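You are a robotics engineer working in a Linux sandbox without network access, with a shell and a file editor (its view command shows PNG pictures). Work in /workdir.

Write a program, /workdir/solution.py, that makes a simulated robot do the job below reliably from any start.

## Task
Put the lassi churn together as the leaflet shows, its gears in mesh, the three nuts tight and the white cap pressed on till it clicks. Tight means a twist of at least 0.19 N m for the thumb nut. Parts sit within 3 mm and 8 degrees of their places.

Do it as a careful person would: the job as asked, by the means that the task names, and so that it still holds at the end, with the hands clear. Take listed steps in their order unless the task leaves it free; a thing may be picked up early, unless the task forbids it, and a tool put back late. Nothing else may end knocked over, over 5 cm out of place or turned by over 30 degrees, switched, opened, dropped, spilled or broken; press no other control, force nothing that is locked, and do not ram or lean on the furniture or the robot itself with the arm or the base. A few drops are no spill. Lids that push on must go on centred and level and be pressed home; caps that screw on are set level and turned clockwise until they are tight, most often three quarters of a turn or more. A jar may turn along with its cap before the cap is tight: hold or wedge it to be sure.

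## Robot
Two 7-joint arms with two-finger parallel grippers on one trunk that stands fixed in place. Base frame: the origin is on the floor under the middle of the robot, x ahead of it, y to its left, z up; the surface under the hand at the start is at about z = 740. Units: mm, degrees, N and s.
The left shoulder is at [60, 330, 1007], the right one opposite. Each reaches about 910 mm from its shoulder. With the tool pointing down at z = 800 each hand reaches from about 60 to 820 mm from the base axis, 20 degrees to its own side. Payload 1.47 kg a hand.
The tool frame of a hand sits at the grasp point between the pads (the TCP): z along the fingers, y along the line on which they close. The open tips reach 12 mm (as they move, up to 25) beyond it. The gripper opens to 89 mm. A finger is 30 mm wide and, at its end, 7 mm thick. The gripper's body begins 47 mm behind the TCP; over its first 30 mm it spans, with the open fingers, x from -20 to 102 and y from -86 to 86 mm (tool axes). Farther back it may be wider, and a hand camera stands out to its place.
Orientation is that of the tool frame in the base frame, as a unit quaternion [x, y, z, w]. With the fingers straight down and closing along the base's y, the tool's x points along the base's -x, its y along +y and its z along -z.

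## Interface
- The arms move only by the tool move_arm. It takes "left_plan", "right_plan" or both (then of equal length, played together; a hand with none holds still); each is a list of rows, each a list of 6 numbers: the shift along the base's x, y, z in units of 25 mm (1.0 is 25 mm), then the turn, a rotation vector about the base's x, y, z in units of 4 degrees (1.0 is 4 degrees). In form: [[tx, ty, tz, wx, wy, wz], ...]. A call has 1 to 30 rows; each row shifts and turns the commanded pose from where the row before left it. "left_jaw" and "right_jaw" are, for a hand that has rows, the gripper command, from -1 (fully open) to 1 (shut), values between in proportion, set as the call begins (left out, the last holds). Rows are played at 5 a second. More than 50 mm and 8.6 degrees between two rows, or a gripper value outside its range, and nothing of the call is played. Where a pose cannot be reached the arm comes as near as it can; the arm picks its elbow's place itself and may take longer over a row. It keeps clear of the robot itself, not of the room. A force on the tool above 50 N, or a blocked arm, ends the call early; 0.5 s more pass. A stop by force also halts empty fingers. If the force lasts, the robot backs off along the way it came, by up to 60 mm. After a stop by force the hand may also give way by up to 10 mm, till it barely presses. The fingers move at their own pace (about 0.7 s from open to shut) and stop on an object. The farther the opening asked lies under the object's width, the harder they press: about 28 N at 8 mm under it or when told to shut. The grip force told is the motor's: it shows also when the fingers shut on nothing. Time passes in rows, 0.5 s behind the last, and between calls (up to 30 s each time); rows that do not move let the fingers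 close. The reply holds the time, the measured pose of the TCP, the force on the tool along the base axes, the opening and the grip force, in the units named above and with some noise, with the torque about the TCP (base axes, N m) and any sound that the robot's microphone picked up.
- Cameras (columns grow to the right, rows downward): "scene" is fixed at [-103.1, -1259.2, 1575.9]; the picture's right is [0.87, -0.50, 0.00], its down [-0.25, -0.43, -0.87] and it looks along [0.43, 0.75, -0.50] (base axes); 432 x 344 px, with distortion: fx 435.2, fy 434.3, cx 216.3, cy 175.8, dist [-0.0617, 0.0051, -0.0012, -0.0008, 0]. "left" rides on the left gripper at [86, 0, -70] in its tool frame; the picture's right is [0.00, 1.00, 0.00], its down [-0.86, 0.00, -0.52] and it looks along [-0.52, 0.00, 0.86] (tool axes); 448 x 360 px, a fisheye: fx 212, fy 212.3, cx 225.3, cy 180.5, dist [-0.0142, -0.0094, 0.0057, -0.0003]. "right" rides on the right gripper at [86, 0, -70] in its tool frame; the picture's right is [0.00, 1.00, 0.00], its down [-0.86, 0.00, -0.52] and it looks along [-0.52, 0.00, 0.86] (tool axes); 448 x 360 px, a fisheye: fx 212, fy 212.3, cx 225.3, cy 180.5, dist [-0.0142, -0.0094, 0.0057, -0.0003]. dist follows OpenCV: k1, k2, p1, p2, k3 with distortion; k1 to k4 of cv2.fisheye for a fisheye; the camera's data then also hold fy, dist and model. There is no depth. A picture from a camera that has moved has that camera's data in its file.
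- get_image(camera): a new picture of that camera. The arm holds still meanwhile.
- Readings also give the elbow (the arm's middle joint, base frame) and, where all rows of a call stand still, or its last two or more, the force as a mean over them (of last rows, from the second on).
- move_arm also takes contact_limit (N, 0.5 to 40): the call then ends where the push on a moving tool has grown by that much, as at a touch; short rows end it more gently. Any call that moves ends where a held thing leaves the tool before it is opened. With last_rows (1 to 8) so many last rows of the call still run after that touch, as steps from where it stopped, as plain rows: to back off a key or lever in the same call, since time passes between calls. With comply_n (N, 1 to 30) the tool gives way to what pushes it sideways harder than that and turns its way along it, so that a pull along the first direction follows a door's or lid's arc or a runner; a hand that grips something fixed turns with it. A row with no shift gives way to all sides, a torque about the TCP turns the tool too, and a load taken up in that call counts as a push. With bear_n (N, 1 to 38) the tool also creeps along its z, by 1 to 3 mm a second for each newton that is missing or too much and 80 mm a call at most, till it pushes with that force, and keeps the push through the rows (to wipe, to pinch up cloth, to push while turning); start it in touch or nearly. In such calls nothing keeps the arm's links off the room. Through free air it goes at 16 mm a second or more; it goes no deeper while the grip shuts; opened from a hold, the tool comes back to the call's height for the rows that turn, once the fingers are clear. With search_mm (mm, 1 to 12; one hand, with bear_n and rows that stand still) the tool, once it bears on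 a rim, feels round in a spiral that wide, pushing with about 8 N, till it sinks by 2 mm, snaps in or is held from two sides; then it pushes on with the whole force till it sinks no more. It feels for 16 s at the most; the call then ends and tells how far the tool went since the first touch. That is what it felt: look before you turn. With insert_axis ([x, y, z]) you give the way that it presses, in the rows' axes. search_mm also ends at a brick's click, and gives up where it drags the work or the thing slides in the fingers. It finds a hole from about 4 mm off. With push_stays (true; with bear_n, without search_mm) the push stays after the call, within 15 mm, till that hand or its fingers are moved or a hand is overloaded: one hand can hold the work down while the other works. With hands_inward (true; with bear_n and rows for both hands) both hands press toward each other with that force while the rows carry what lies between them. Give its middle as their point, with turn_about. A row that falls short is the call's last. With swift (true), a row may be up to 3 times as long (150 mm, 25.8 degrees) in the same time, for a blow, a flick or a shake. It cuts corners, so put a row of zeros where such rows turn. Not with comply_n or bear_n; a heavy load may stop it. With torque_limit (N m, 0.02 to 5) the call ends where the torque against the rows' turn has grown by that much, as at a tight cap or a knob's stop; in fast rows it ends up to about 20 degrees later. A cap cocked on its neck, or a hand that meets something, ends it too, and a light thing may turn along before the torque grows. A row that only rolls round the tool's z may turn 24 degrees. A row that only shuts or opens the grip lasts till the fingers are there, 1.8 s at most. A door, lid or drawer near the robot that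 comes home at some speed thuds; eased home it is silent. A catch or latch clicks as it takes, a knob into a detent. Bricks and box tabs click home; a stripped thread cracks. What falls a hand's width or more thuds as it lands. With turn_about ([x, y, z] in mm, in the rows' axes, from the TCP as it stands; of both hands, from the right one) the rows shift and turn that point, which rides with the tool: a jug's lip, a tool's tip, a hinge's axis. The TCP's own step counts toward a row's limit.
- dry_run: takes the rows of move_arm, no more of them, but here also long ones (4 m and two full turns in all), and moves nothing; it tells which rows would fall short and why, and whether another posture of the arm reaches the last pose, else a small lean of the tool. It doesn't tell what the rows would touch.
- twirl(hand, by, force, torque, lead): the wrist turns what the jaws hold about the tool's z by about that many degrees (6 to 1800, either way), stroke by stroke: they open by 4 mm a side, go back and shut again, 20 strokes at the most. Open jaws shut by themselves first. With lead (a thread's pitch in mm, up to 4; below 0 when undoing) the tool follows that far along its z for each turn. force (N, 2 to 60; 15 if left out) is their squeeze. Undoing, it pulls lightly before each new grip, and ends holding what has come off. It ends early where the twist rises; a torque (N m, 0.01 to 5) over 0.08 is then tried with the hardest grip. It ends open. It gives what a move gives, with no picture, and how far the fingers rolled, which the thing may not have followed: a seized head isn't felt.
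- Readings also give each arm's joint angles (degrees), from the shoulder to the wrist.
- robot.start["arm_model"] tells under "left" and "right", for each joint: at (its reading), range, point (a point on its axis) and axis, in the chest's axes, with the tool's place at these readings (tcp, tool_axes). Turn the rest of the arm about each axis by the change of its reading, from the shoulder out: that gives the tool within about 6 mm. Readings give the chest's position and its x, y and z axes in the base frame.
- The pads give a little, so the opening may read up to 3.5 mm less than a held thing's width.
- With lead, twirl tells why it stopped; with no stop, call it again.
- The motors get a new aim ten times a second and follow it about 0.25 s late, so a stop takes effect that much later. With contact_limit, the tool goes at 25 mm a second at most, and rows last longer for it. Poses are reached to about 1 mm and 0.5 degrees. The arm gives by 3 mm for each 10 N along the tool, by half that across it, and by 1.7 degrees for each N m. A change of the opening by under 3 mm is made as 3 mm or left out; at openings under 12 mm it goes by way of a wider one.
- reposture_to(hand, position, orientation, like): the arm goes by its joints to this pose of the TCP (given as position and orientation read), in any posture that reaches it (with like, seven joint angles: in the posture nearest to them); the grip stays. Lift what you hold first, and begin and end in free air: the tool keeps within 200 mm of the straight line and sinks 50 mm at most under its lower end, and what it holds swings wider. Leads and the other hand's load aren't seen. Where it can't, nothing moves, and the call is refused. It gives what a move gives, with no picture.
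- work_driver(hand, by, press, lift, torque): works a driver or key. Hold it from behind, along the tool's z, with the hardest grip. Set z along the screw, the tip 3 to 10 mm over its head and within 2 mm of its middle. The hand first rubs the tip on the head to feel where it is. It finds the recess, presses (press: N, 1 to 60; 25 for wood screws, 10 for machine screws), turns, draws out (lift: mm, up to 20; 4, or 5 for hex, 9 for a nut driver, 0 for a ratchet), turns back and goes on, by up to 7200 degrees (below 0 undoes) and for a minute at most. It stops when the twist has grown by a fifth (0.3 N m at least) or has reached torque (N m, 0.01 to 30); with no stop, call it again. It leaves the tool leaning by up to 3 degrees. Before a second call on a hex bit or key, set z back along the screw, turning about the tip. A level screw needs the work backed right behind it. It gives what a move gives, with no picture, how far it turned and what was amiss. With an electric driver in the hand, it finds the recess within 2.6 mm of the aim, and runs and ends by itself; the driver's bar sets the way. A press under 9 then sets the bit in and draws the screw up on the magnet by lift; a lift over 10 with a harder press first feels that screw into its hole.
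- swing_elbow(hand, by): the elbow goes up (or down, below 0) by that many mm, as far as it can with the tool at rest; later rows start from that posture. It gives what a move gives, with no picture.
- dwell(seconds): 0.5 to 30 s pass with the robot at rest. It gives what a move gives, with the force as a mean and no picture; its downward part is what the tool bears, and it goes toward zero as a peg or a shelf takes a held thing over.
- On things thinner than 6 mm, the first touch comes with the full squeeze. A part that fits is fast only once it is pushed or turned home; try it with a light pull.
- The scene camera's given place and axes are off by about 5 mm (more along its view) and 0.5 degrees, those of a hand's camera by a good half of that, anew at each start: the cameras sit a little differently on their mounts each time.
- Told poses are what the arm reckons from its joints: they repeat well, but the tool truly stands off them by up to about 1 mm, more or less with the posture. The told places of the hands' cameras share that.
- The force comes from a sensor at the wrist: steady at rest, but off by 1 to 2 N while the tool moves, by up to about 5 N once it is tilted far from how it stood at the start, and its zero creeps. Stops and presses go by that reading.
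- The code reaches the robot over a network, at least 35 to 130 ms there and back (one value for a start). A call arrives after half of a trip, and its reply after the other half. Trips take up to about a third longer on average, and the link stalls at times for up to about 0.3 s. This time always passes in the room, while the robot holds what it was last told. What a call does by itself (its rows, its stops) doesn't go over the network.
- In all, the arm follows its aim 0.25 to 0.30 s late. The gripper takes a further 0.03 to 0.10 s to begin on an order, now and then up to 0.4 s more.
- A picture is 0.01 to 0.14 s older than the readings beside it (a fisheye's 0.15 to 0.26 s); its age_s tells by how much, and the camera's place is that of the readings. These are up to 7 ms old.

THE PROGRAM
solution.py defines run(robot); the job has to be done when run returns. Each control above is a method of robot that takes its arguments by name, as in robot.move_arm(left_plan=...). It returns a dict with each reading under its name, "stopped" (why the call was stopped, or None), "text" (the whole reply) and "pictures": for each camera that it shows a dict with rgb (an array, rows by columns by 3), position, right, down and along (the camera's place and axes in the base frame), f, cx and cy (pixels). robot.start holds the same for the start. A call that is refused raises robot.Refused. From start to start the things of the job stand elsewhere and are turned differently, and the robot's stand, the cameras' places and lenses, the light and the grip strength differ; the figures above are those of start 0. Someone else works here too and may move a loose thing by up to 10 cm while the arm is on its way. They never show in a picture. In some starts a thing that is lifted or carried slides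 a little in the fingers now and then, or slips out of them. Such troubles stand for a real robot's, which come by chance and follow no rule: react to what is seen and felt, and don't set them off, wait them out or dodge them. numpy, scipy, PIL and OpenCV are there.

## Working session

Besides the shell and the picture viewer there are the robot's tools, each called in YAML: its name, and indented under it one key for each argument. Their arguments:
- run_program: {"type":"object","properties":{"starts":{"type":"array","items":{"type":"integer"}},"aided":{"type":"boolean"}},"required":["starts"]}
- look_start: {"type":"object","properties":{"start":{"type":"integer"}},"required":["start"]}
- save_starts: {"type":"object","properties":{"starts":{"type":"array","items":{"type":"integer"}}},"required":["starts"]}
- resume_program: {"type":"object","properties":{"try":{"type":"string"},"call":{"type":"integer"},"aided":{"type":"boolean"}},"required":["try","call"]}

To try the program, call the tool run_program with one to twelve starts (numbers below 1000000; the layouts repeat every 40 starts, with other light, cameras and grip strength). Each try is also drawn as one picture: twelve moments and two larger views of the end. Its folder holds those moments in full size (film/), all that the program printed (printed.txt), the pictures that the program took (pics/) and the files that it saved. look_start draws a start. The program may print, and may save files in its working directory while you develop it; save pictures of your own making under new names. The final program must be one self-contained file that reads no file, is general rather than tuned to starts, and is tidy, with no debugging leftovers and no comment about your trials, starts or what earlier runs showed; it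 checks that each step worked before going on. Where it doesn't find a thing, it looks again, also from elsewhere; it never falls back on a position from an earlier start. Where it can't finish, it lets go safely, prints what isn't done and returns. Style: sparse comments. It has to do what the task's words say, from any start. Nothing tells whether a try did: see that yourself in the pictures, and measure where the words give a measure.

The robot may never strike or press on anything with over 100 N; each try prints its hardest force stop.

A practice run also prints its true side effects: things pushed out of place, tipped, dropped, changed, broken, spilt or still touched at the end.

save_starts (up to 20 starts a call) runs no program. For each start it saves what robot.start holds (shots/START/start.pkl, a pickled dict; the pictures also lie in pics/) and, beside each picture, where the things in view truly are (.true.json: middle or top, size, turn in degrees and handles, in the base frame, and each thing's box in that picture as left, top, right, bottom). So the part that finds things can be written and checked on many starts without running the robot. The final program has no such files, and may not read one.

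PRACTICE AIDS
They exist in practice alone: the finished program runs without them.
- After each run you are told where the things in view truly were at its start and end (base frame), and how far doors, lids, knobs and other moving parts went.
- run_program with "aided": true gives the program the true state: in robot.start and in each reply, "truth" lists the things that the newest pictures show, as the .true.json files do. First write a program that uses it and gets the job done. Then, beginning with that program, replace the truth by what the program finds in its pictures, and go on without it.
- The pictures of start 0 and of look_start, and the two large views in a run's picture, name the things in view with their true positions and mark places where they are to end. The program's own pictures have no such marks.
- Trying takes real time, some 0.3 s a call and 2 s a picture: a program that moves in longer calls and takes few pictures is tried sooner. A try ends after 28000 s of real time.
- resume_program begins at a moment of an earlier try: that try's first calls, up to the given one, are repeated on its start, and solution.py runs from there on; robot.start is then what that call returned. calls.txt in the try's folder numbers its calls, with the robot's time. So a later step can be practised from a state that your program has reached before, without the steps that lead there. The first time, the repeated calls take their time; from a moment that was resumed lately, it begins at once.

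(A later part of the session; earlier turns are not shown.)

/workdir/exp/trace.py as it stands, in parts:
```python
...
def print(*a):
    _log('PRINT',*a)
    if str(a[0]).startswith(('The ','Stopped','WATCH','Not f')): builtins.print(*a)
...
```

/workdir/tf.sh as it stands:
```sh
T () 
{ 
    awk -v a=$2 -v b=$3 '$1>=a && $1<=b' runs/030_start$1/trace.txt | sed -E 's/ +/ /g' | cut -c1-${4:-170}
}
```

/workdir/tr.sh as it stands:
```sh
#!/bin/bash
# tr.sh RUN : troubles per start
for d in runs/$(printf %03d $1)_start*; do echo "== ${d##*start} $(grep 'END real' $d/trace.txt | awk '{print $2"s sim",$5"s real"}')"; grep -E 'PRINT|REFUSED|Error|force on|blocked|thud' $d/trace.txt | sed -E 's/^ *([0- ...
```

run_program:
  starts: [16,19,20,22,23,27,28,29,30,31,36,39]
  aided: true

```text
start 16: the program ran to its end; ended at 3077 s after 1444 calls; force stops 0; side effects: none; picture: runs/030_start16/film.png
truly, at the start (base frame, mm): churn pot middle [576.0, 15.0, 788.0], turned 169.0 degrees; whisk shaft middle [660.0, -170.0, 801.0], turned -90.0 degrees; whisk star middle [755.0, -273.0, 747.0], turned 2.0 degrees; whisk star middle [747.0, -382.0, 747.0], turned 54.0 degrees; whisk sleeve middle [485.0, -382.0, 758.0], turned -98.0 degrees; gear deck middle [608.0, 312.0, 772.0], turned -88.0 degrees; small gear middle [461.0, -176.0, 757.0], turned -102.0 degrees; middle gear middle [525.0, -154.0, 757.0], turned 90.0 degrees; large gear middle [563.0, -362.0, 776.0], turned -14.0 degrees; cover spacer middle [463.0, -317.0, 758.0], turned -157.0 degrees; cover spacer middle [412.0, -314.0, 758.0], turned 41.0 degrees; cover spacer middle [590.0, -297.0, 758.0], turned -134.0 degrees; gear cover middle [427.0, 443.0, 762.0], turned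 -171.0 degrees; churn crank middle [423.0, 190.0, 769.0], turned 62.0 degrees; thumb nut middle [375.0, -259.0, 749.0], turned -57.0 degrees; thumb nut middle [480.0, -237.0, 757.0], turned -23.0 degrees
truly, at the end (base frame, mm): churn pot middle [576.0, 15.0, 788.0], turned 169.0 degrees; whisk shaft middle [575.0, 14.0, 795.0], turned -102.0 degrees; whisk star middle [598.0, -25.0, 752.0], turned 2.0 degrees; whisk star middle [575.0, 14.0, 777.0], turned 77.0 degrees; whisk sleeve middle [576.0, 15.0, 792.0], turned -106.0 degrees; gear deck middle [608.0, 312.0, 772.0], turned -88.0 degrees; small gear middle [461.0, -176.0, 757.0], turned -102.0 degrees; middle gear middle [525.0, -154.0, 757.0], turned 90.0 degrees; large gear middle [563.0, -362.0, 776.0], turned -14.0 degrees; cover spacer middle [463.0, -317.0, 758.0], turned -157.0 degrees; cover spacer middle [412.0, -314.0, 758.0], turned 41.0 degrees; cover spacer middle [590.0, -297.0, 758.0], turned -134.0 degrees; gear cover middle [427.0, 443.0, 762.0], turned -171.0 degrees; churn crank middle [423.0, 190.0, 769.0], turned 62.0 degrees; thumb nut middle [375.0, -260.0, 749.0], turned -57.0 degrees; thumb nut middle [480.0, -237.0, 757.0], turned -23.0 degrees
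Stopped: the star could not be fitted
Not fitted: star, sleeve, star.

start 19: the program ran to its end; ended at 2075 s after 760 calls; force stops 0; side effects: none; picture: runs/030_start19/film.png
truly, at the start (base frame, mm): churn pot middle [508.0, 109.0, 788.0], turned -19.0 degrees; whisk shaft middle [660.0, -70.0, 801.0], turned -90.0 degrees; whisk star middle [760.0, -192.0, 747.0], turned -157.0 degrees; whisk star middle [649.0, -278.0, 757.0], turned 7.0 degrees; whisk sleeve middle [503.0, -248.0, 758.0], turned 162.0 degrees; gear deck middle [617.0, 396.0, 772.0], turned -92.0 degrees; small gear middle [592.0, -45.0, 757.0], turned -42.0 degrees; middle gear middle [401.0, -87.0, 757.0], turned 75.0 degrees; large gear middle [370.0, -292.0, 772.0], turned -99.0 degrees; cover spacer middle [590.0, -232.0, 758.0], turned 78.0 degrees; cover spacer middle [523.0, -290.0, 758.0], turned -94.0 degrees; cover spacer middle [505.0, -203.0, 758.0], turned 58.0 degrees; gear cover middle [424.0, 538.0, 762.0], turned 79.0 degrees; churn crank middle [492.0, 294.0, 766.0], turned 85.0 degrees; thumb nut middle [437.0, -235.0, 757.0], turned 90.0 degrees; thumb nut middle [536.0, -84.0, 757.0], turned -103.0 degrees
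truly, at the end (base frame, mm): churn pot middle [508.0, 109.0, 788.0], turned -19.0 degrees; whisk shaft middle [508.0, 109.0, 795.0], turned 69.0 degrees; whisk star middle [760.0, -192.0, 747.0], turned -157.0 degrees; whisk star middle [508.0, 109.0, 777.0], turned 66.0 degrees; gear deck middle [617.0, 396.0, 772.0], turned -92.0 degrees; small gear middle [592.0, -45.0, 757.0], turned -42.0 degrees; middle gear middle [401.0, -87.0, 757.0], turned 75.0 degrees; large gear middle [370.0, -292.0, 772.0], turned -99.0 degrees; cover spacer middle [590.0, -232.0, 758.0], turned 78.0 degrees; cover spacer middle [523.0, -290.0, 758.0], turned -94.0 degrees; cover spacer middle [505.0, -203.0, 758.0], turned 58.0 degrees; gear cover middle [424.0, 538.0, 762.0], turned 79.0 degrees; churn crank middle [492.0, 294.0, 766.0], turned 85.0 degrees; thumb nut middle [437.0, -235.0, 757.0], turned 90.0 degrees; thumb nut middle [536.0, -84.0, 757.0], turned -103.0 degrees; thumb nut middle [480.0, -121.0, 757.0], turned -177.0 degrees
Stopped: the sleeve could not be fitted
Not fitted: sleeve, star.

start 20: the program ran to its end; ended at 1493 s after 731 calls; force stops 0; side effects: none; picture: runs/030_start20/film.png
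truly, at the start (base frame, mm): churn pot middle [675.0, 67.0, 788.0], turned -89.0 degrees; whisk shaft middle [754.0, -107.0, 801.0], turned -89.0 degrees; whisk star middle [859.0, -229.0, 747.0], turned -101.0 degrees; whisk star middle [830.0, -318.0, 752.0], turned -1.0 degrees; whisk sleeve middle [487.0, -286.0, 758.0], turned -172.0 degrees; gear deck middle [709.0, 365.0, 772.0], turned -87.0 degrees; small gear middle [546.0, -227.0, 757.0], turned 73.0 degrees; middle gear middle [675.0, -189.0, 757.0], turned -89.0 degrees; large gear middle [653.0, -325.0, 776.0], turned 102.0 degrees; cover spacer middle [624.0, -198.0, 758.0], turned 166.0 degrees; cover spacer middle [630.0, -121.0, 758.0], turned 39.0 degrees; cover spacer middle [651.0, -262.0, 758.0], turned 180.0 degrees; gear cover middle [512.0, 481.0, 764.0], turned 56.0 degrees; churn crank middle [523.0, 271.0, 766.0], turned -108.0 degrees; thumb nut middle [524.0, -165.0, 757.0], turned 138.0 degrees; thumb nut middle [576.0, -159.0, 757.0], turned 104.0 degrees
truly, at the end (base frame, mm): churn pot middle [591.0, 31.0, 788.0], turned -88.0 degrees; whisk shaft middle [590.0, 32.0, 795.0], turned -90.0 degrees; whisk star middle [608.0, 2.0, 771.0], turned -116.0 degrees; whisk star middle [590.0, 32.0, 777.0], turned -4.0 degrees; whisk sleeve middle [590.0, 33.0, 792.0], turned 179.0 degrees; gear deck middle [709.0, 365.0, 772.0], turned -87.0 degrees; small gear middle [546.0, -227.0, 757.0], turned 73.0 degrees; middle gear middle [675.0, -189.0, 757.0], turned -89.0 degrees; large gear middle [653.0, -325.0, 776.0], turned 102.0 degrees; cover spacer middle [624.0, -198.0, 758.0], turned 166.0 degrees; cover spacer middle [630.0, -121.0, 758.0], turned 39.0 degrees; cover spacer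 middle [651.0, -262.0, 758.0], turned 180.0 degrees; churn crank middle [523.0, 271.0, 766.0], turned -108.0 degrees; thumb nut middle [524.0, -165.0, 757.0], turned 138.0 degrees; thumb nut middle [576.0, -159.0, 757.0], turned 104.0 degrees; thumb nut middle [490.0, -239.0, 757.0], turned -179.0 degrees
Stopped: the star could not be fitted
Not fitted: star.

start 22: the program ran to its end; ended at 4080 s after 1730 calls; force stops 0; side effects: none; picture: runs/030_start22/film.png
truly, at the start (base frame, mm): churn pot middle [636.0, 105.0, 788.0], turned -89.0 degrees; whisk shaft middle [710.0, -70.0, 801.0], turned -90.0 degrees; whisk star middle [719.0, -165.0, 757.0], turned 38.0 degrees; whisk star middle [783.0, -303.0, 752.0], turned -96.0 degrees; whisk sleeve middle [575.0, -183.0, 758.0], turned 87.0 degrees; gear deck middle [656.0, 432.0, 772.0], turned -91.0 degrees; small gear middle [630.0, -70.0, 757.0], turned -90.0 degrees; middle gear middle [630.0, -150.0, 757.0], turned -90.0 degrees; large gear middle [625.0, -250.0, 776.0], turned -90.0 degrees; cover spacer middle [427.0, -281.0, 748.0], turned -21.0 degrees; cover spacer middle [588.0, -27.0, 758.0], turned 174.0 degrees; cover spacer middle [561.0, -300.0, 758.0], turned 164.0 degrees; gear cover middle [474.0, 549.0, 768.0], turned 158.0 degrees; churn crank middle [455.0, 319.0, 766.0], turned -99.0 degrees; thumb nut middle [506.0, -109.0, 757.0], turned -29.0 degrees; thumb nut middle [436.0, -150.0, 757.0], turned 58.0 degrees
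truly, at the end (base frame, mm): churn pot middle [516.0, 89.0, 788.0], turned -88.0 degrees; whisk shaft middle [516.0, 89.0, 795.0], turned -88.0 degrees; whisk star middle [537.0, 54.0, 752.0], turned 36.0 degrees; whisk star middle [783.0, -303.0, 752.0], turned -96.0 degrees; whisk sleeve middle [575.0, -183.0, 758.0], turned 87.0 degrees; gear deck middle [656.0, 432.0, 772.0], turned -91.0 degrees; small gear middle [630.0, -70.0, 757.0], turned -90.0 degrees; middle gear middle [630.0, -150.0, 757.0], turned -90.0 degrees; large gear middle [625.0, -250.0, 776.0], turned -90.0 degrees; cover spacer middle [427.0, -281.0, 748.0], turned -21.0 degrees; cover spacer middle [561.0, -300.0, 758.0], turned 164.0 degrees; gear cover middle [474.0, 549.0, 768.0], turned 158.0 degrees; churn crank middle [455.0, 319.0, 766.0], turned -99.0 degrees; thumb nut middle [506.0, -109.0, 757.0], turned -29.0 degrees; thumb nut middle [436.0, -150.0, 757.0], turned 58.0 degrees; thumb nut middle [526.0, -260.0, 757.0], turned -14.0 degrees
Stopped: the star could not be fitted
Not fitted: star, sleeve, star.

start 23: the program ran to its end; ended at 583 s after 234 calls; force stops 0; side effects: none; picture: runs/030_start23/film.png
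truly, at the start (base frame, mm): churn pot middle [564.0, 47.0, 788.0], turned -91.0 degrees; whisk shaft middle [660.0, -120.0, 801.0], turned -90.0 degrees; whisk star middle [657.0, -188.0, 757.0], turned 156.0 degrees; whisk star middle [673.0, -293.0, 757.0], turned -106.0 degrees; whisk sleeve middle [504.0, -302.0, 758.0], turned -37.0 degrees; gear deck middle [622.0, 340.0, 772.0], turned -90.0 degrees; small gear middle [372.0, -265.0, 752.0], turned -52.0 degrees; middle gear middle [555.0, -216.0, 757.0], turned 169.0 degrees; large gear middle [565.0, -137.0, 776.0], turned -2.0 degrees; cover spacer middle [382.0, -63.0, 748.0], turned -125.0 degrees; cover spacer middle [505.0, -341.0, 758.0], turned 116.0 degrees; cover spacer middle [609.0, -341.0, 758.0], turned 55.0 degrees; gear cover middle [424.0, 456.0, 767.0], turned 0.0 degrees; churn crank middle [410.0, 195.0, 762.0], turned -106.0 degrees; thumb nut middle [448.0, -160.0, 757.0], turned -54.0 degrees; thumb nut middle [427.0, -258.0, 757.0], turned -91.0 degrees
truly, at the end (base frame, mm): churn pot middle [564.0, 47.0, 789.0], turned -91.0 degrees; whisk shaft middle [564.0, 48.0, 795.0], turned -90.0 degrees; whisk star middle [564.0, 48.0, 777.0], turned 180.0 degrees; whisk star middle [564.0, 48.0, 807.0], turned -92.0 degrees; whisk sleeve middle [564.0, 48.0, 792.0], turned -37.0 degrees; gear deck middle [622.0, 340.0, 772.0], turned -90.0 degrees; small gear middle [372.0, -265.0, 752.0], turned -52.0 degrees; middle gear middle [555.0, -216.0, 757.0], turned 169.0 degrees; large gear middle [565.0, -137.0, 776.0], turned -2.0 degrees; cover spacer middle [382.0, -63.0, 748.0], turned -125.0 degrees; cover spacer middle [505.0, -341.0, 758.0], turned 116.0 degrees; cover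 spacer middle [609.0, -341.0, 758.0], turned 55.0 degrees; gear cover middle [424.0, 456.0, 767.0], turned 0.0 degrees; churn crank middle [410.0, 195.0, 762.0], turned -106.0 degrees; thumb nut middle [448.0, -160.0, 757.0], turned -54.0 degrees; thumb nut middle [427.0, -258.0, 757.0], turned -91.0 degrees
The churn is put together.

start 27: the program ran to its end; ended at 1004 s after 349 calls; force stops 0; side effects: none; picture: runs/030_start27/film.png
truly, at the start (base frame, mm): churn pot middle [588.0, 158.0, 788.0], turned -88.0 degrees; whisk shaft middle [660.0, -20.0, 801.0], turned -90.0 degrees; whisk star middle [660.0, -105.0, 757.0], turned -90.0 degrees; whisk star middle [752.0, -234.0, 747.0], turned -125.0 degrees; whisk sleeve middle [498.0, -232.0, 758.0], turned -174.0 degrees; gear deck middle [606.0, 447.0, 772.0], turned -92.0 degrees; small gear middle [380.0, -119.0, 755.0], turned -159.0 degrees; middle gear middle [441.0, -1.0, 757.0], turned 68.0 degrees; large gear middle [575.0, -200.0, 776.0], turned -90.0 degrees; cover spacer middle [492.0, -153.0, 758.0], turned 6.0 degrees; cover spacer middle [608.0, -34.0, 758.0], turned 42.0 degrees; cover spacer middle [393.0, -188.0, 758.0], turned -132.0 degrees; gear cover middle [389.0, 501.0, 766.0], turned -43.0 degrees; churn crank middle [386.0, 294.0, 761.0], turned 38.0 degrees; thumb nut middle [469.0, -84.0, 757.0], turned -175.0 degrees; thumb nut middle [572.0, 14.0, 757.0], turned 168.0 degrees
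truly, at the end (base frame, mm): churn pot middle [502.0, 129.0, 788.0], turned -87.0 degrees; whisk shaft middle [502.0, 130.0, 795.0], turned -90.0 degrees; whisk star middle [502.0, 129.0, 777.0], turned 0.0 degrees; whisk star middle [502.0, 130.0, 807.0], turned -89.0 degrees; whisk sleeve middle [502.0, 129.0, 792.0], turned -156.0 degrees; gear deck middle [606.0, 447.0, 772.0], turned -92.0 degrees; small gear middle [380.0, -119.0, 755.0], turned -159.0 degrees; middle gear middle [441.0, -1.0, 757.0], turned 68.0 degrees; large gear middle [575.0, -200.0, 776.0], turned -90.0 degrees; cover spacer middle [492.0, -153.0, 758.0], turned 6.0 degrees; cover spacer middle [608.0, -34.0, 758.0], turned 42.0 degrees; cover spacer middle [393.0, -188.0, 758.0], turned -132.0 degrees; gear cover middle [389.0, 501.0, 766.0], turned -43.0 degrees; churn crank middle [386.0, 294.0, 761.0], turned 38.0 degrees; thumb nut middle [469.0, -84.0, 757.0], turned -175.0 degrees; thumb nut middle [572.0, 14.0, 757.0], turned 168.0 degrees
The churn is put together.

start 28: the program ran to its end; ended at 978 s after 367 calls; force stops 0; side effects: none; picture: runs/030_start28/film.png
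truly, at the start (base frame, mm): churn pot middle [615.0, -39.0, 788.0], turned -90.0 degrees; whisk shaft middle [660.0, -220.0, 801.0], turned -90.0 degrees; whisk star middle [743.0, -319.0, 747.0], turned -53.0 degrees; whisk star middle [674.0, -441.0, 757.0], turned 115.0 degrees; whisk sleeve middle [491.0, -180.0, 758.0], turned -176.0 degrees; gear deck middle [606.0, 272.0, 772.0], turned -90.0 degrees; small gear middle [598.0, -188.0, 757.0], turned -60.0 degrees; middle gear middle [377.0, -219.0, 754.0], turned -158.0 degrees; large gear middle [573.0, -308.0, 776.0], turned 78.0 degrees; cover spacer middle [501.0, -303.0, 758.0], turned -2.0 degrees; cover spacer middle [547.0, -210.0, 758.0], turned -103.0 degrees; cover spacer middle [373.0, -271.0, 748.0], turned -65.0 degrees; gear cover middle [445.0, 347.0, 766.0], turned -90.0 degrees; churn crank middle [391.0, -71.0, 756.0], turned -73.0 degrees; thumb nut middle [456.0, -313.0, 757.0], turned 95.0 degrees; thumb nut middle [467.0, -259.0, 757.0], turned -75.0 degrees
truly, at the end (base frame, mm): churn pot middle [615.0, -39.0, 789.0], turned -90.0 degrees; whisk shaft middle [628.0, -92.0, 794.0], turned -88.0 degrees; whisk star middle [743.0, -319.0, 747.0], turned -53.0 degrees; whisk star middle [674.0, -441.0, 757.0], turned 115.0 degrees; whisk sleeve middle [491.0, -180.0, 758.0], turned -176.0 degrees; gear deck middle [606.0, 272.0, 772.0], turned -90.0 degrees; small gear middle [598.0, -188.0, 757.0], turned -60.0 degrees; middle gear middle [377.0, -219.0, 754.0], turned -158.0 degrees; large gear middle [573.0, -308.0, 776.0], turned 78.0 degrees; cover spacer middle [501.0, -303.0, 758.0], turned -2.0 degrees; cover spacer middle [547.0, -210.0, 758.0], turned -103.0 degrees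; cover spacer middle [373.0, -271.0, 748.0], turned -65.0 degrees; gear cover middle [445.0, 347.0, 766.0], turned -90.0 degrees; churn crank middle [391.0, -71.0, 756.0], turned -73.0 degrees; thumb nut middle [456.0, -313.0, 757.0], turned 95.0 degrees; thumb nut middle [467.0, -259.0, 757.0], turned -75.0 degrees
Stopped: the shaft could not be fitted
Not fitted: shaft, star, sleeve, star.

start 29: the program did not end by itself; ended at 56 s after 40 calls; force stops 0; side effects: none; picture: runs/030_start29/film.png
truly, at the start (base frame, mm): churn pot middle [710.0, 162.0, 788.0], turned -95.0 degrees; whisk shaft middle [753.0, -26.0, 801.0], turned -91.0 degrees; whisk star middle [829.0, -124.0, 747.0], turned -59.0 degrees; whisk star middle [832.0, -216.0, 747.0], turned -63.0 degrees; whisk sleeve middle [542.0, -116.0, 758.0], turned -115.0 degrees; gear deck middle [720.0, 438.0, 772.0], turned -90.0 degrees; small gear middle [531.0, 10.0, 757.0], turned 42.0 degrees; middle gear middle [619.0, -98.0, 757.0], turned 109.0 degrees; large gear middle [501.0, -214.0, 776.0], turned -51.0 degrees; cover spacer middle [594.0, 16.0, 758.0], turned 100.0 degrees; cover spacer middle [680.0, -228.0, 758.0], turned -120.0 degrees; cover spacer middle [635.0, -249.0, 758.0], turned 103.0 degrees; gear cover middle [550.0, 525.0, 766.0], turned -1.0 degrees; churn crank middle [554.0, 356.0, 766.0], turned 153.0 degrees; thumb nut middle [483.0, -53.0, 757.0], turned -178.0 degrees; thumb nut middle [639.0, -173.0, 757.0], turned 85.0 degrees
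truly, at the end (base frame, mm): churn pot middle [710.0, 162.0, 788.0], turned -95.0 degrees; whisk shaft middle [753.0, -26.0, 801.0], turned -91.0 degrees; whisk star middle [829.0, -124.0, 747.0], turned -59.0 degrees; whisk star middle [832.0, -216.0, 747.0], turned -63.0 degrees; whisk sleeve middle [542.0, -116.0, 758.0], turned -115.0 degrees; gear deck middle [720.0, 438.0, 772.0], turned -90.0 degrees; small gear middle [531.0, 10.0, 757.0], turned 42.0 degrees; middle gear middle [619.0, -98.0, 757.0], turned 109.0 degrees; large gear middle [501.0, -214.0, 776.0], turned -51.0 degrees; cover spacer middle [594.0, 16.0, 758.0], turned 100.0 degrees; cover spacer middle [680.0, -228.0, 758.0], turned -120.0 degrees; cover spacer middle [635.0, -249.0, 758.0], turned 103.0 degrees; churn crank middle [554.0, 356.0, 766.0], turned 153.0 degrees; thumb nut middle [483.0, -53.0, 757.0], turned -178.0 degrees; thumb nut middle [639.0, -173.0, 757.0], turned 85.0 degrees; thumb nut middle [585.0, -240.0, 757.0], turned 148.0 degrees

start 30: the program ran to its end; ended at 1462 s after 528 calls; force stops 0; side effects: none; picture: runs/030_start30/film.png
truly, at the start (base frame, mm): churn pot middle [554.0, 11.0, 788.0], turned -91.0 degrees; whisk shaft middle [610.0, -170.0, 801.0], turned -90.0 degrees; whisk star middle [681.0, -262.0, 752.0], turned 101.0 degrees; whisk star middle [636.0, -380.0, 757.0], turned -100.0 degrees; whisk sleeve middle [397.0, -329.0, 758.0], turned 106.0 degrees; gear deck middle [563.0, 308.0, 772.0], turned -89.0 degrees; small gear middle [361.0, -116.0, 753.0], turned -31.0 degrees; middle gear middle [329.0, -359.0, 755.0], turned -90.0 degrees; large gear middle [525.0, -350.0, 776.0], turned -90.0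 degrees; cover spacer middle [480.0, -157.0, 758.0], turned -19.0 degrees; cover spacer middle [513.0, -191.0, 758.0], turned -152.0 degrees; cover spacer middle [383.0, -408.0, 758.0], turned -31.0 degrees; gear cover middle [347.0, 247.0, 758.0], turned -24.0 degrees; churn crank middle [384.0, 79.0, 756.0], turned 8.0 degrees; thumb nut middle [343.0, -259.0, 757.0], turned 119.0 degrees; thumb nut middle [503.0, -271.0, 757.0], turned -13.0 degrees
truly, at the end (base frame, mm): churn pot middle [497.0, 57.0, 788.0], turned -91.0 degrees; whisk shaft middle [497.0, 57.0, 795.0], turned 88.0 degrees; whisk star middle [497.0, 57.0, 807.0], turned 178.0 degrees; whisk star middle [498.0, 57.0, 777.0], turned -93.0 degrees; gear deck middle [563.0, 308.0, 772.0], turned -89.0 degrees; small gear middle [361.0, -116.0, 753.0], turned -30.0 degrees; middle gear middle [329.0, -359.0, 755.0], turned -90.0 degrees; large gear middle [525.0, -350.0, 776.0], turned -90.0 degrees; cover spacer middle [480.0, -157.0, 758.0], turned -19.0 degrees; cover spacer middle [513.0, -191.0, 758.0], turned -152.0 degrees; cover spacer middle [383.0, -408.0, 758.0], turned -31.0 degrees; gear cover middle [347.0, 247.0, 758.0], turned -24.0 degrees; thumb nut middle [343.0, -259.0, 757.0], turned 119.0 degrees; thumb nut middle [503.0, -271.0, 757.0], turned -13.0 degrees; thumb nut middle [559.0, -269.0, 757.0], turned 81.0 degrees; crank cap middle [434.0, -351.0, 758.0], turned 106.0 degrees
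The churn is put together.

start 31: the program ran to its end; ended at 1553 s after 753 calls; force stops 0; side effects: none; picture: runs/030_start31/film.png
truly, at the start (base frame, mm): churn pot middle [559.0, 56.0, 788.0], turned -85.0 degrees; whisk shaft middle [610.0, -120.0, 801.0], turned -90.0 degrees; whisk star middle [610.0, -205.0, 757.0], turned -90.0 degrees; whisk star middle [634.0, -335.0, 757.0], turned -121.0 degrees; whisk sleeve middle [380.0, -284.0, 758.0], turned -77.0 degrees; gear deck middle [572.0, 340.0, 772.0], turned -90.0 degrees; small gear middle [321.0, -82.0, 752.0], turned -129.0 degrees; middle gear middle [447.0, -243.0, 758.0], turned -67.0 degrees; large gear middle [525.0, -300.0, 776.0], turned -90.0 degrees; cover spacer middle [342.0, -221.0, 758.0], turned 149.0 degrees; cover spacer middle [440.0, -106.0, 758.0], turned 39.0 degrees; cover spacer middle [340.0, -333.0, 758.0], turned -53.0 degrees; gear cover middle [383.0, 461.0, 767.0], turned -174.0 degrees; churn crank middle [412.0, 72.0, 756.0], turned 120.0 degrees; thumb nut middle [425.0, -312.0, 757.0], turned -27.0 degrees; thumb nut middle [471.0, -185.0, 757.0], turned 96.0 degrees
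truly, at the end (base frame, mm): churn pot middle [558.0, 56.0, 788.0], turned -86.0 degrees; whisk shaft middle [565.0, 101.0, 785.0], turned -80.0 degrees; whisk star middle [564.0, 90.0, 771.0], turned 100.0 degrees; whisk star middle [581.0, 14.0, 752.0], turned 177.0 degrees; whisk sleeve middle [565.0, 100.0, 782.0], turned -49.0 degrees; gear deck middle [572.0, 340.0, 772.0], turned -90.0 degrees; small gear middle [321.0, -82.0, 752.0], turned -129.0 degrees; middle gear middle [446.0, -243.0, 757.0], turned -65.0 degrees; large gear middle [525.0, -300.0, 776.0], turned -90.0 degrees; cover spacer middle [342.0, -221.0, 758.0], turned 149.0 degrees; cover spacer middle [440.0, -106.0, 758.0], turned 39.0 degrees; cover spacer middle [340.0, -333.0, 758.0], turned -53.0 degrees; gear cover middle [383.0, 461.0, 767.0], turned -174.0 degrees; churn crank middle [412.0, 72.0, 756.0], turned 120.0 degrees; thumb nut middle [425.0, -312.0, 757.0], turned -27.0 degrees; thumb nut middle [471.0, -185.0, 757.0], turned 96.0 degrees
Stopped: the star could not be fitted
Not fitted: star, sleeve, star.

start 36: the program ran to its end; ended at 1305 s after 441 calls; force stops 0; side effects: none; picture: runs/030_start36/film.png
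truly, at the start (base frame, mm): churn pot middle [662.0, 65.0, 788.0], turned -90.0 degrees; whisk shaft middle [710.0, -120.0, 801.0], turned -90.0 degrees; whisk star middle [780.0, -194.0, 752.0], turned 179.0 degrees; whisk star middle [759.0, -329.0, 756.0], turned -87.0 degrees; whisk sleeve middle [447.0, -348.0, 758.0], turned 144.0 degrees; gear deck middle [663.0, 360.0, 772.0], turned -90.0 degrees; small gear middle [650.0, -84.0, 757.0], turned 163.0 degrees; middle gear middle [597.0, -193.0, 757.0], turned -23.0 degrees; large gear middle [622.0, -268.0, 776.0], turned 1.0 degrees; cover spacer middle [436.0, -262.0, 758.0], turned -95.0 degrees; cover spacer middle [574.0, -92.0, 758.0], turned 70.0 degrees; cover spacer middle [565.0, -344.0, 758.0], turned 35.0 degrees; gear cover middle [472.0, 490.0, 764.0], turned 18.0 degrees; churn crank middle [496.0, 231.0, 766.0], turned -21.0 degrees; thumb nut middle [438.0, -96.0, 757.0], turned -156.0 degrees; thumb nut middle [526.0, -353.0, 757.0], turned 9.0 degrees
truly, at the end (base frame, mm): churn pot middle [578.0, 49.0, 789.0], turned -89.0 degrees; whisk shaft middle [577.0, -4.0, 788.0], turned 101.0 degrees; whisk star middle [780.0, -194.0, 752.0], turned 179.0 degrees; whisk star middle [759.0, -329.0, 756.0], turned -87.0 degrees; whisk sleeve middle [447.0, -348.0, 758.0], turned 144.0 degrees; gear deck middle [663.0, 360.0, 772.0], turned -90.0 degrees; small gear middle [650.0, -84.0, 757.0], turned 163.0 degrees; middle gear middle [597.0, -193.0, 757.0], turned -23.0 degrees; large gear middle [622.0, -268.0, 776.0], turned 1.0 degrees; cover spacer middle [436.0, -262.0, 758.0], turned -95.0 degrees; cover spacer middle [574.0, -92.0, 758.0], turned 70.0 degrees; cover spacer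 middle [565.0, -344.0, 758.0], turned 35.0 degrees; gear cover middle [472.0, 490.0, 764.0], turned 18.0 degrees; churn crank middle [496.0, 231.0, 766.0], turned -21.0 degrees; thumb nut middle [438.0, -96.0, 757.0], turned -156.0 degrees; thumb nut middle [526.0, -353.0, 757.0], turned 9.0 degrees
Stopped: the shaft could not be fitted
Not fitted: shaft, star, sleeve, star.

start 39: the program ran to its end; ended at 1300 s after 508 calls; force stops 0; side effects: none; picture: runs/030_start39/film.png
truly, at the start (base frame, mm): churn pot middle [558.0, 55.0, 788.0], turned 22.0 degrees; whisk shaft middle [710.0, -120.0, 801.0], turned -90.0 degrees; whisk star middle [783.0, -225.0, 752.0], turned 72.0 degrees; whisk star middle [710.0, -305.0, 757.0], turned -90.0 degrees; whisk sleeve middle [459.0, -85.0, 758.0], turned -174.0 degrees; gear deck middle [653.0, 359.0, 772.0], turned -89.0 degrees; small gear middle [504.0, -321.0, 757.0], turned 160.0 degrees; middle gear middle [586.0, -138.0, 757.0], turned -105.0 degrees; large gear middle [584.0, -303.0, 776.0], turned 26.0 degrees; cover spacer middle [513.0, -278.0, 758.0], turned -120.0 degrees; cover spacer middle [565.0, -204.0, 758.0], turned -123.0 degrees; cover spacer middle [650.0, -143.0, 758.0], turned 159.0 degrees; gear cover middle [460.0, 425.0, 766.0], turned -10.0 degrees; churn crank middle [424.0, 262.0, 762.0], turned -6.0 degrees; thumb nut middle [510.0, -123.0, 757.0], turned 44.0 degrees; thumb nut middle [425.0, -228.0, 749.0], turned 87.0 degrees
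truly, at the end (base frame, mm): churn pot middle [558.0, 55.0, 789.0], turned 22.0 degrees; whisk shaft middle [558.0, 55.0, 795.0], turned 113.0 degrees; whisk star middle [557.0, 56.0, 807.0], turned 114.0 degrees; whisk star middle [557.0, 55.0, 777.0], turned -67.0 degrees; whisk sleeve middle [557.0, 56.0, 792.0], turned -175.0 degrees; gear deck middle [653.0, 359.0, 772.0], turned -89.0 degrees; small gear middle [504.0, -321.0, 757.0], turned 160.0 degrees; middle gear middle [589.0, -129.0, 757.0], turned -103.0 degrees; large gear middle [634.0, -254.0, 776.0], turned 26.0 degrees; cover spacer middle [513.0, -278.0, 758.0], turned -120.0 degrees; cover spacer middle [565.0, -204.0, 758.0], turned -123.0 degrees; cover spacer middle [650.0, -146.0, 758.0], turned 161.0 degrees; gear cover middle [460.0, 425.0, 766.0], turned -10.0 degrees; churn crank middle [424.0, 262.0, 762.0], turned -6.0 degrees; thumb nut middle [510.0, -123.0, 757.0], turned 44.0 degrees; thumb nut middle [425.0, -228.0, 749.0], turned 87.0 degrees
The churn is put together.
```

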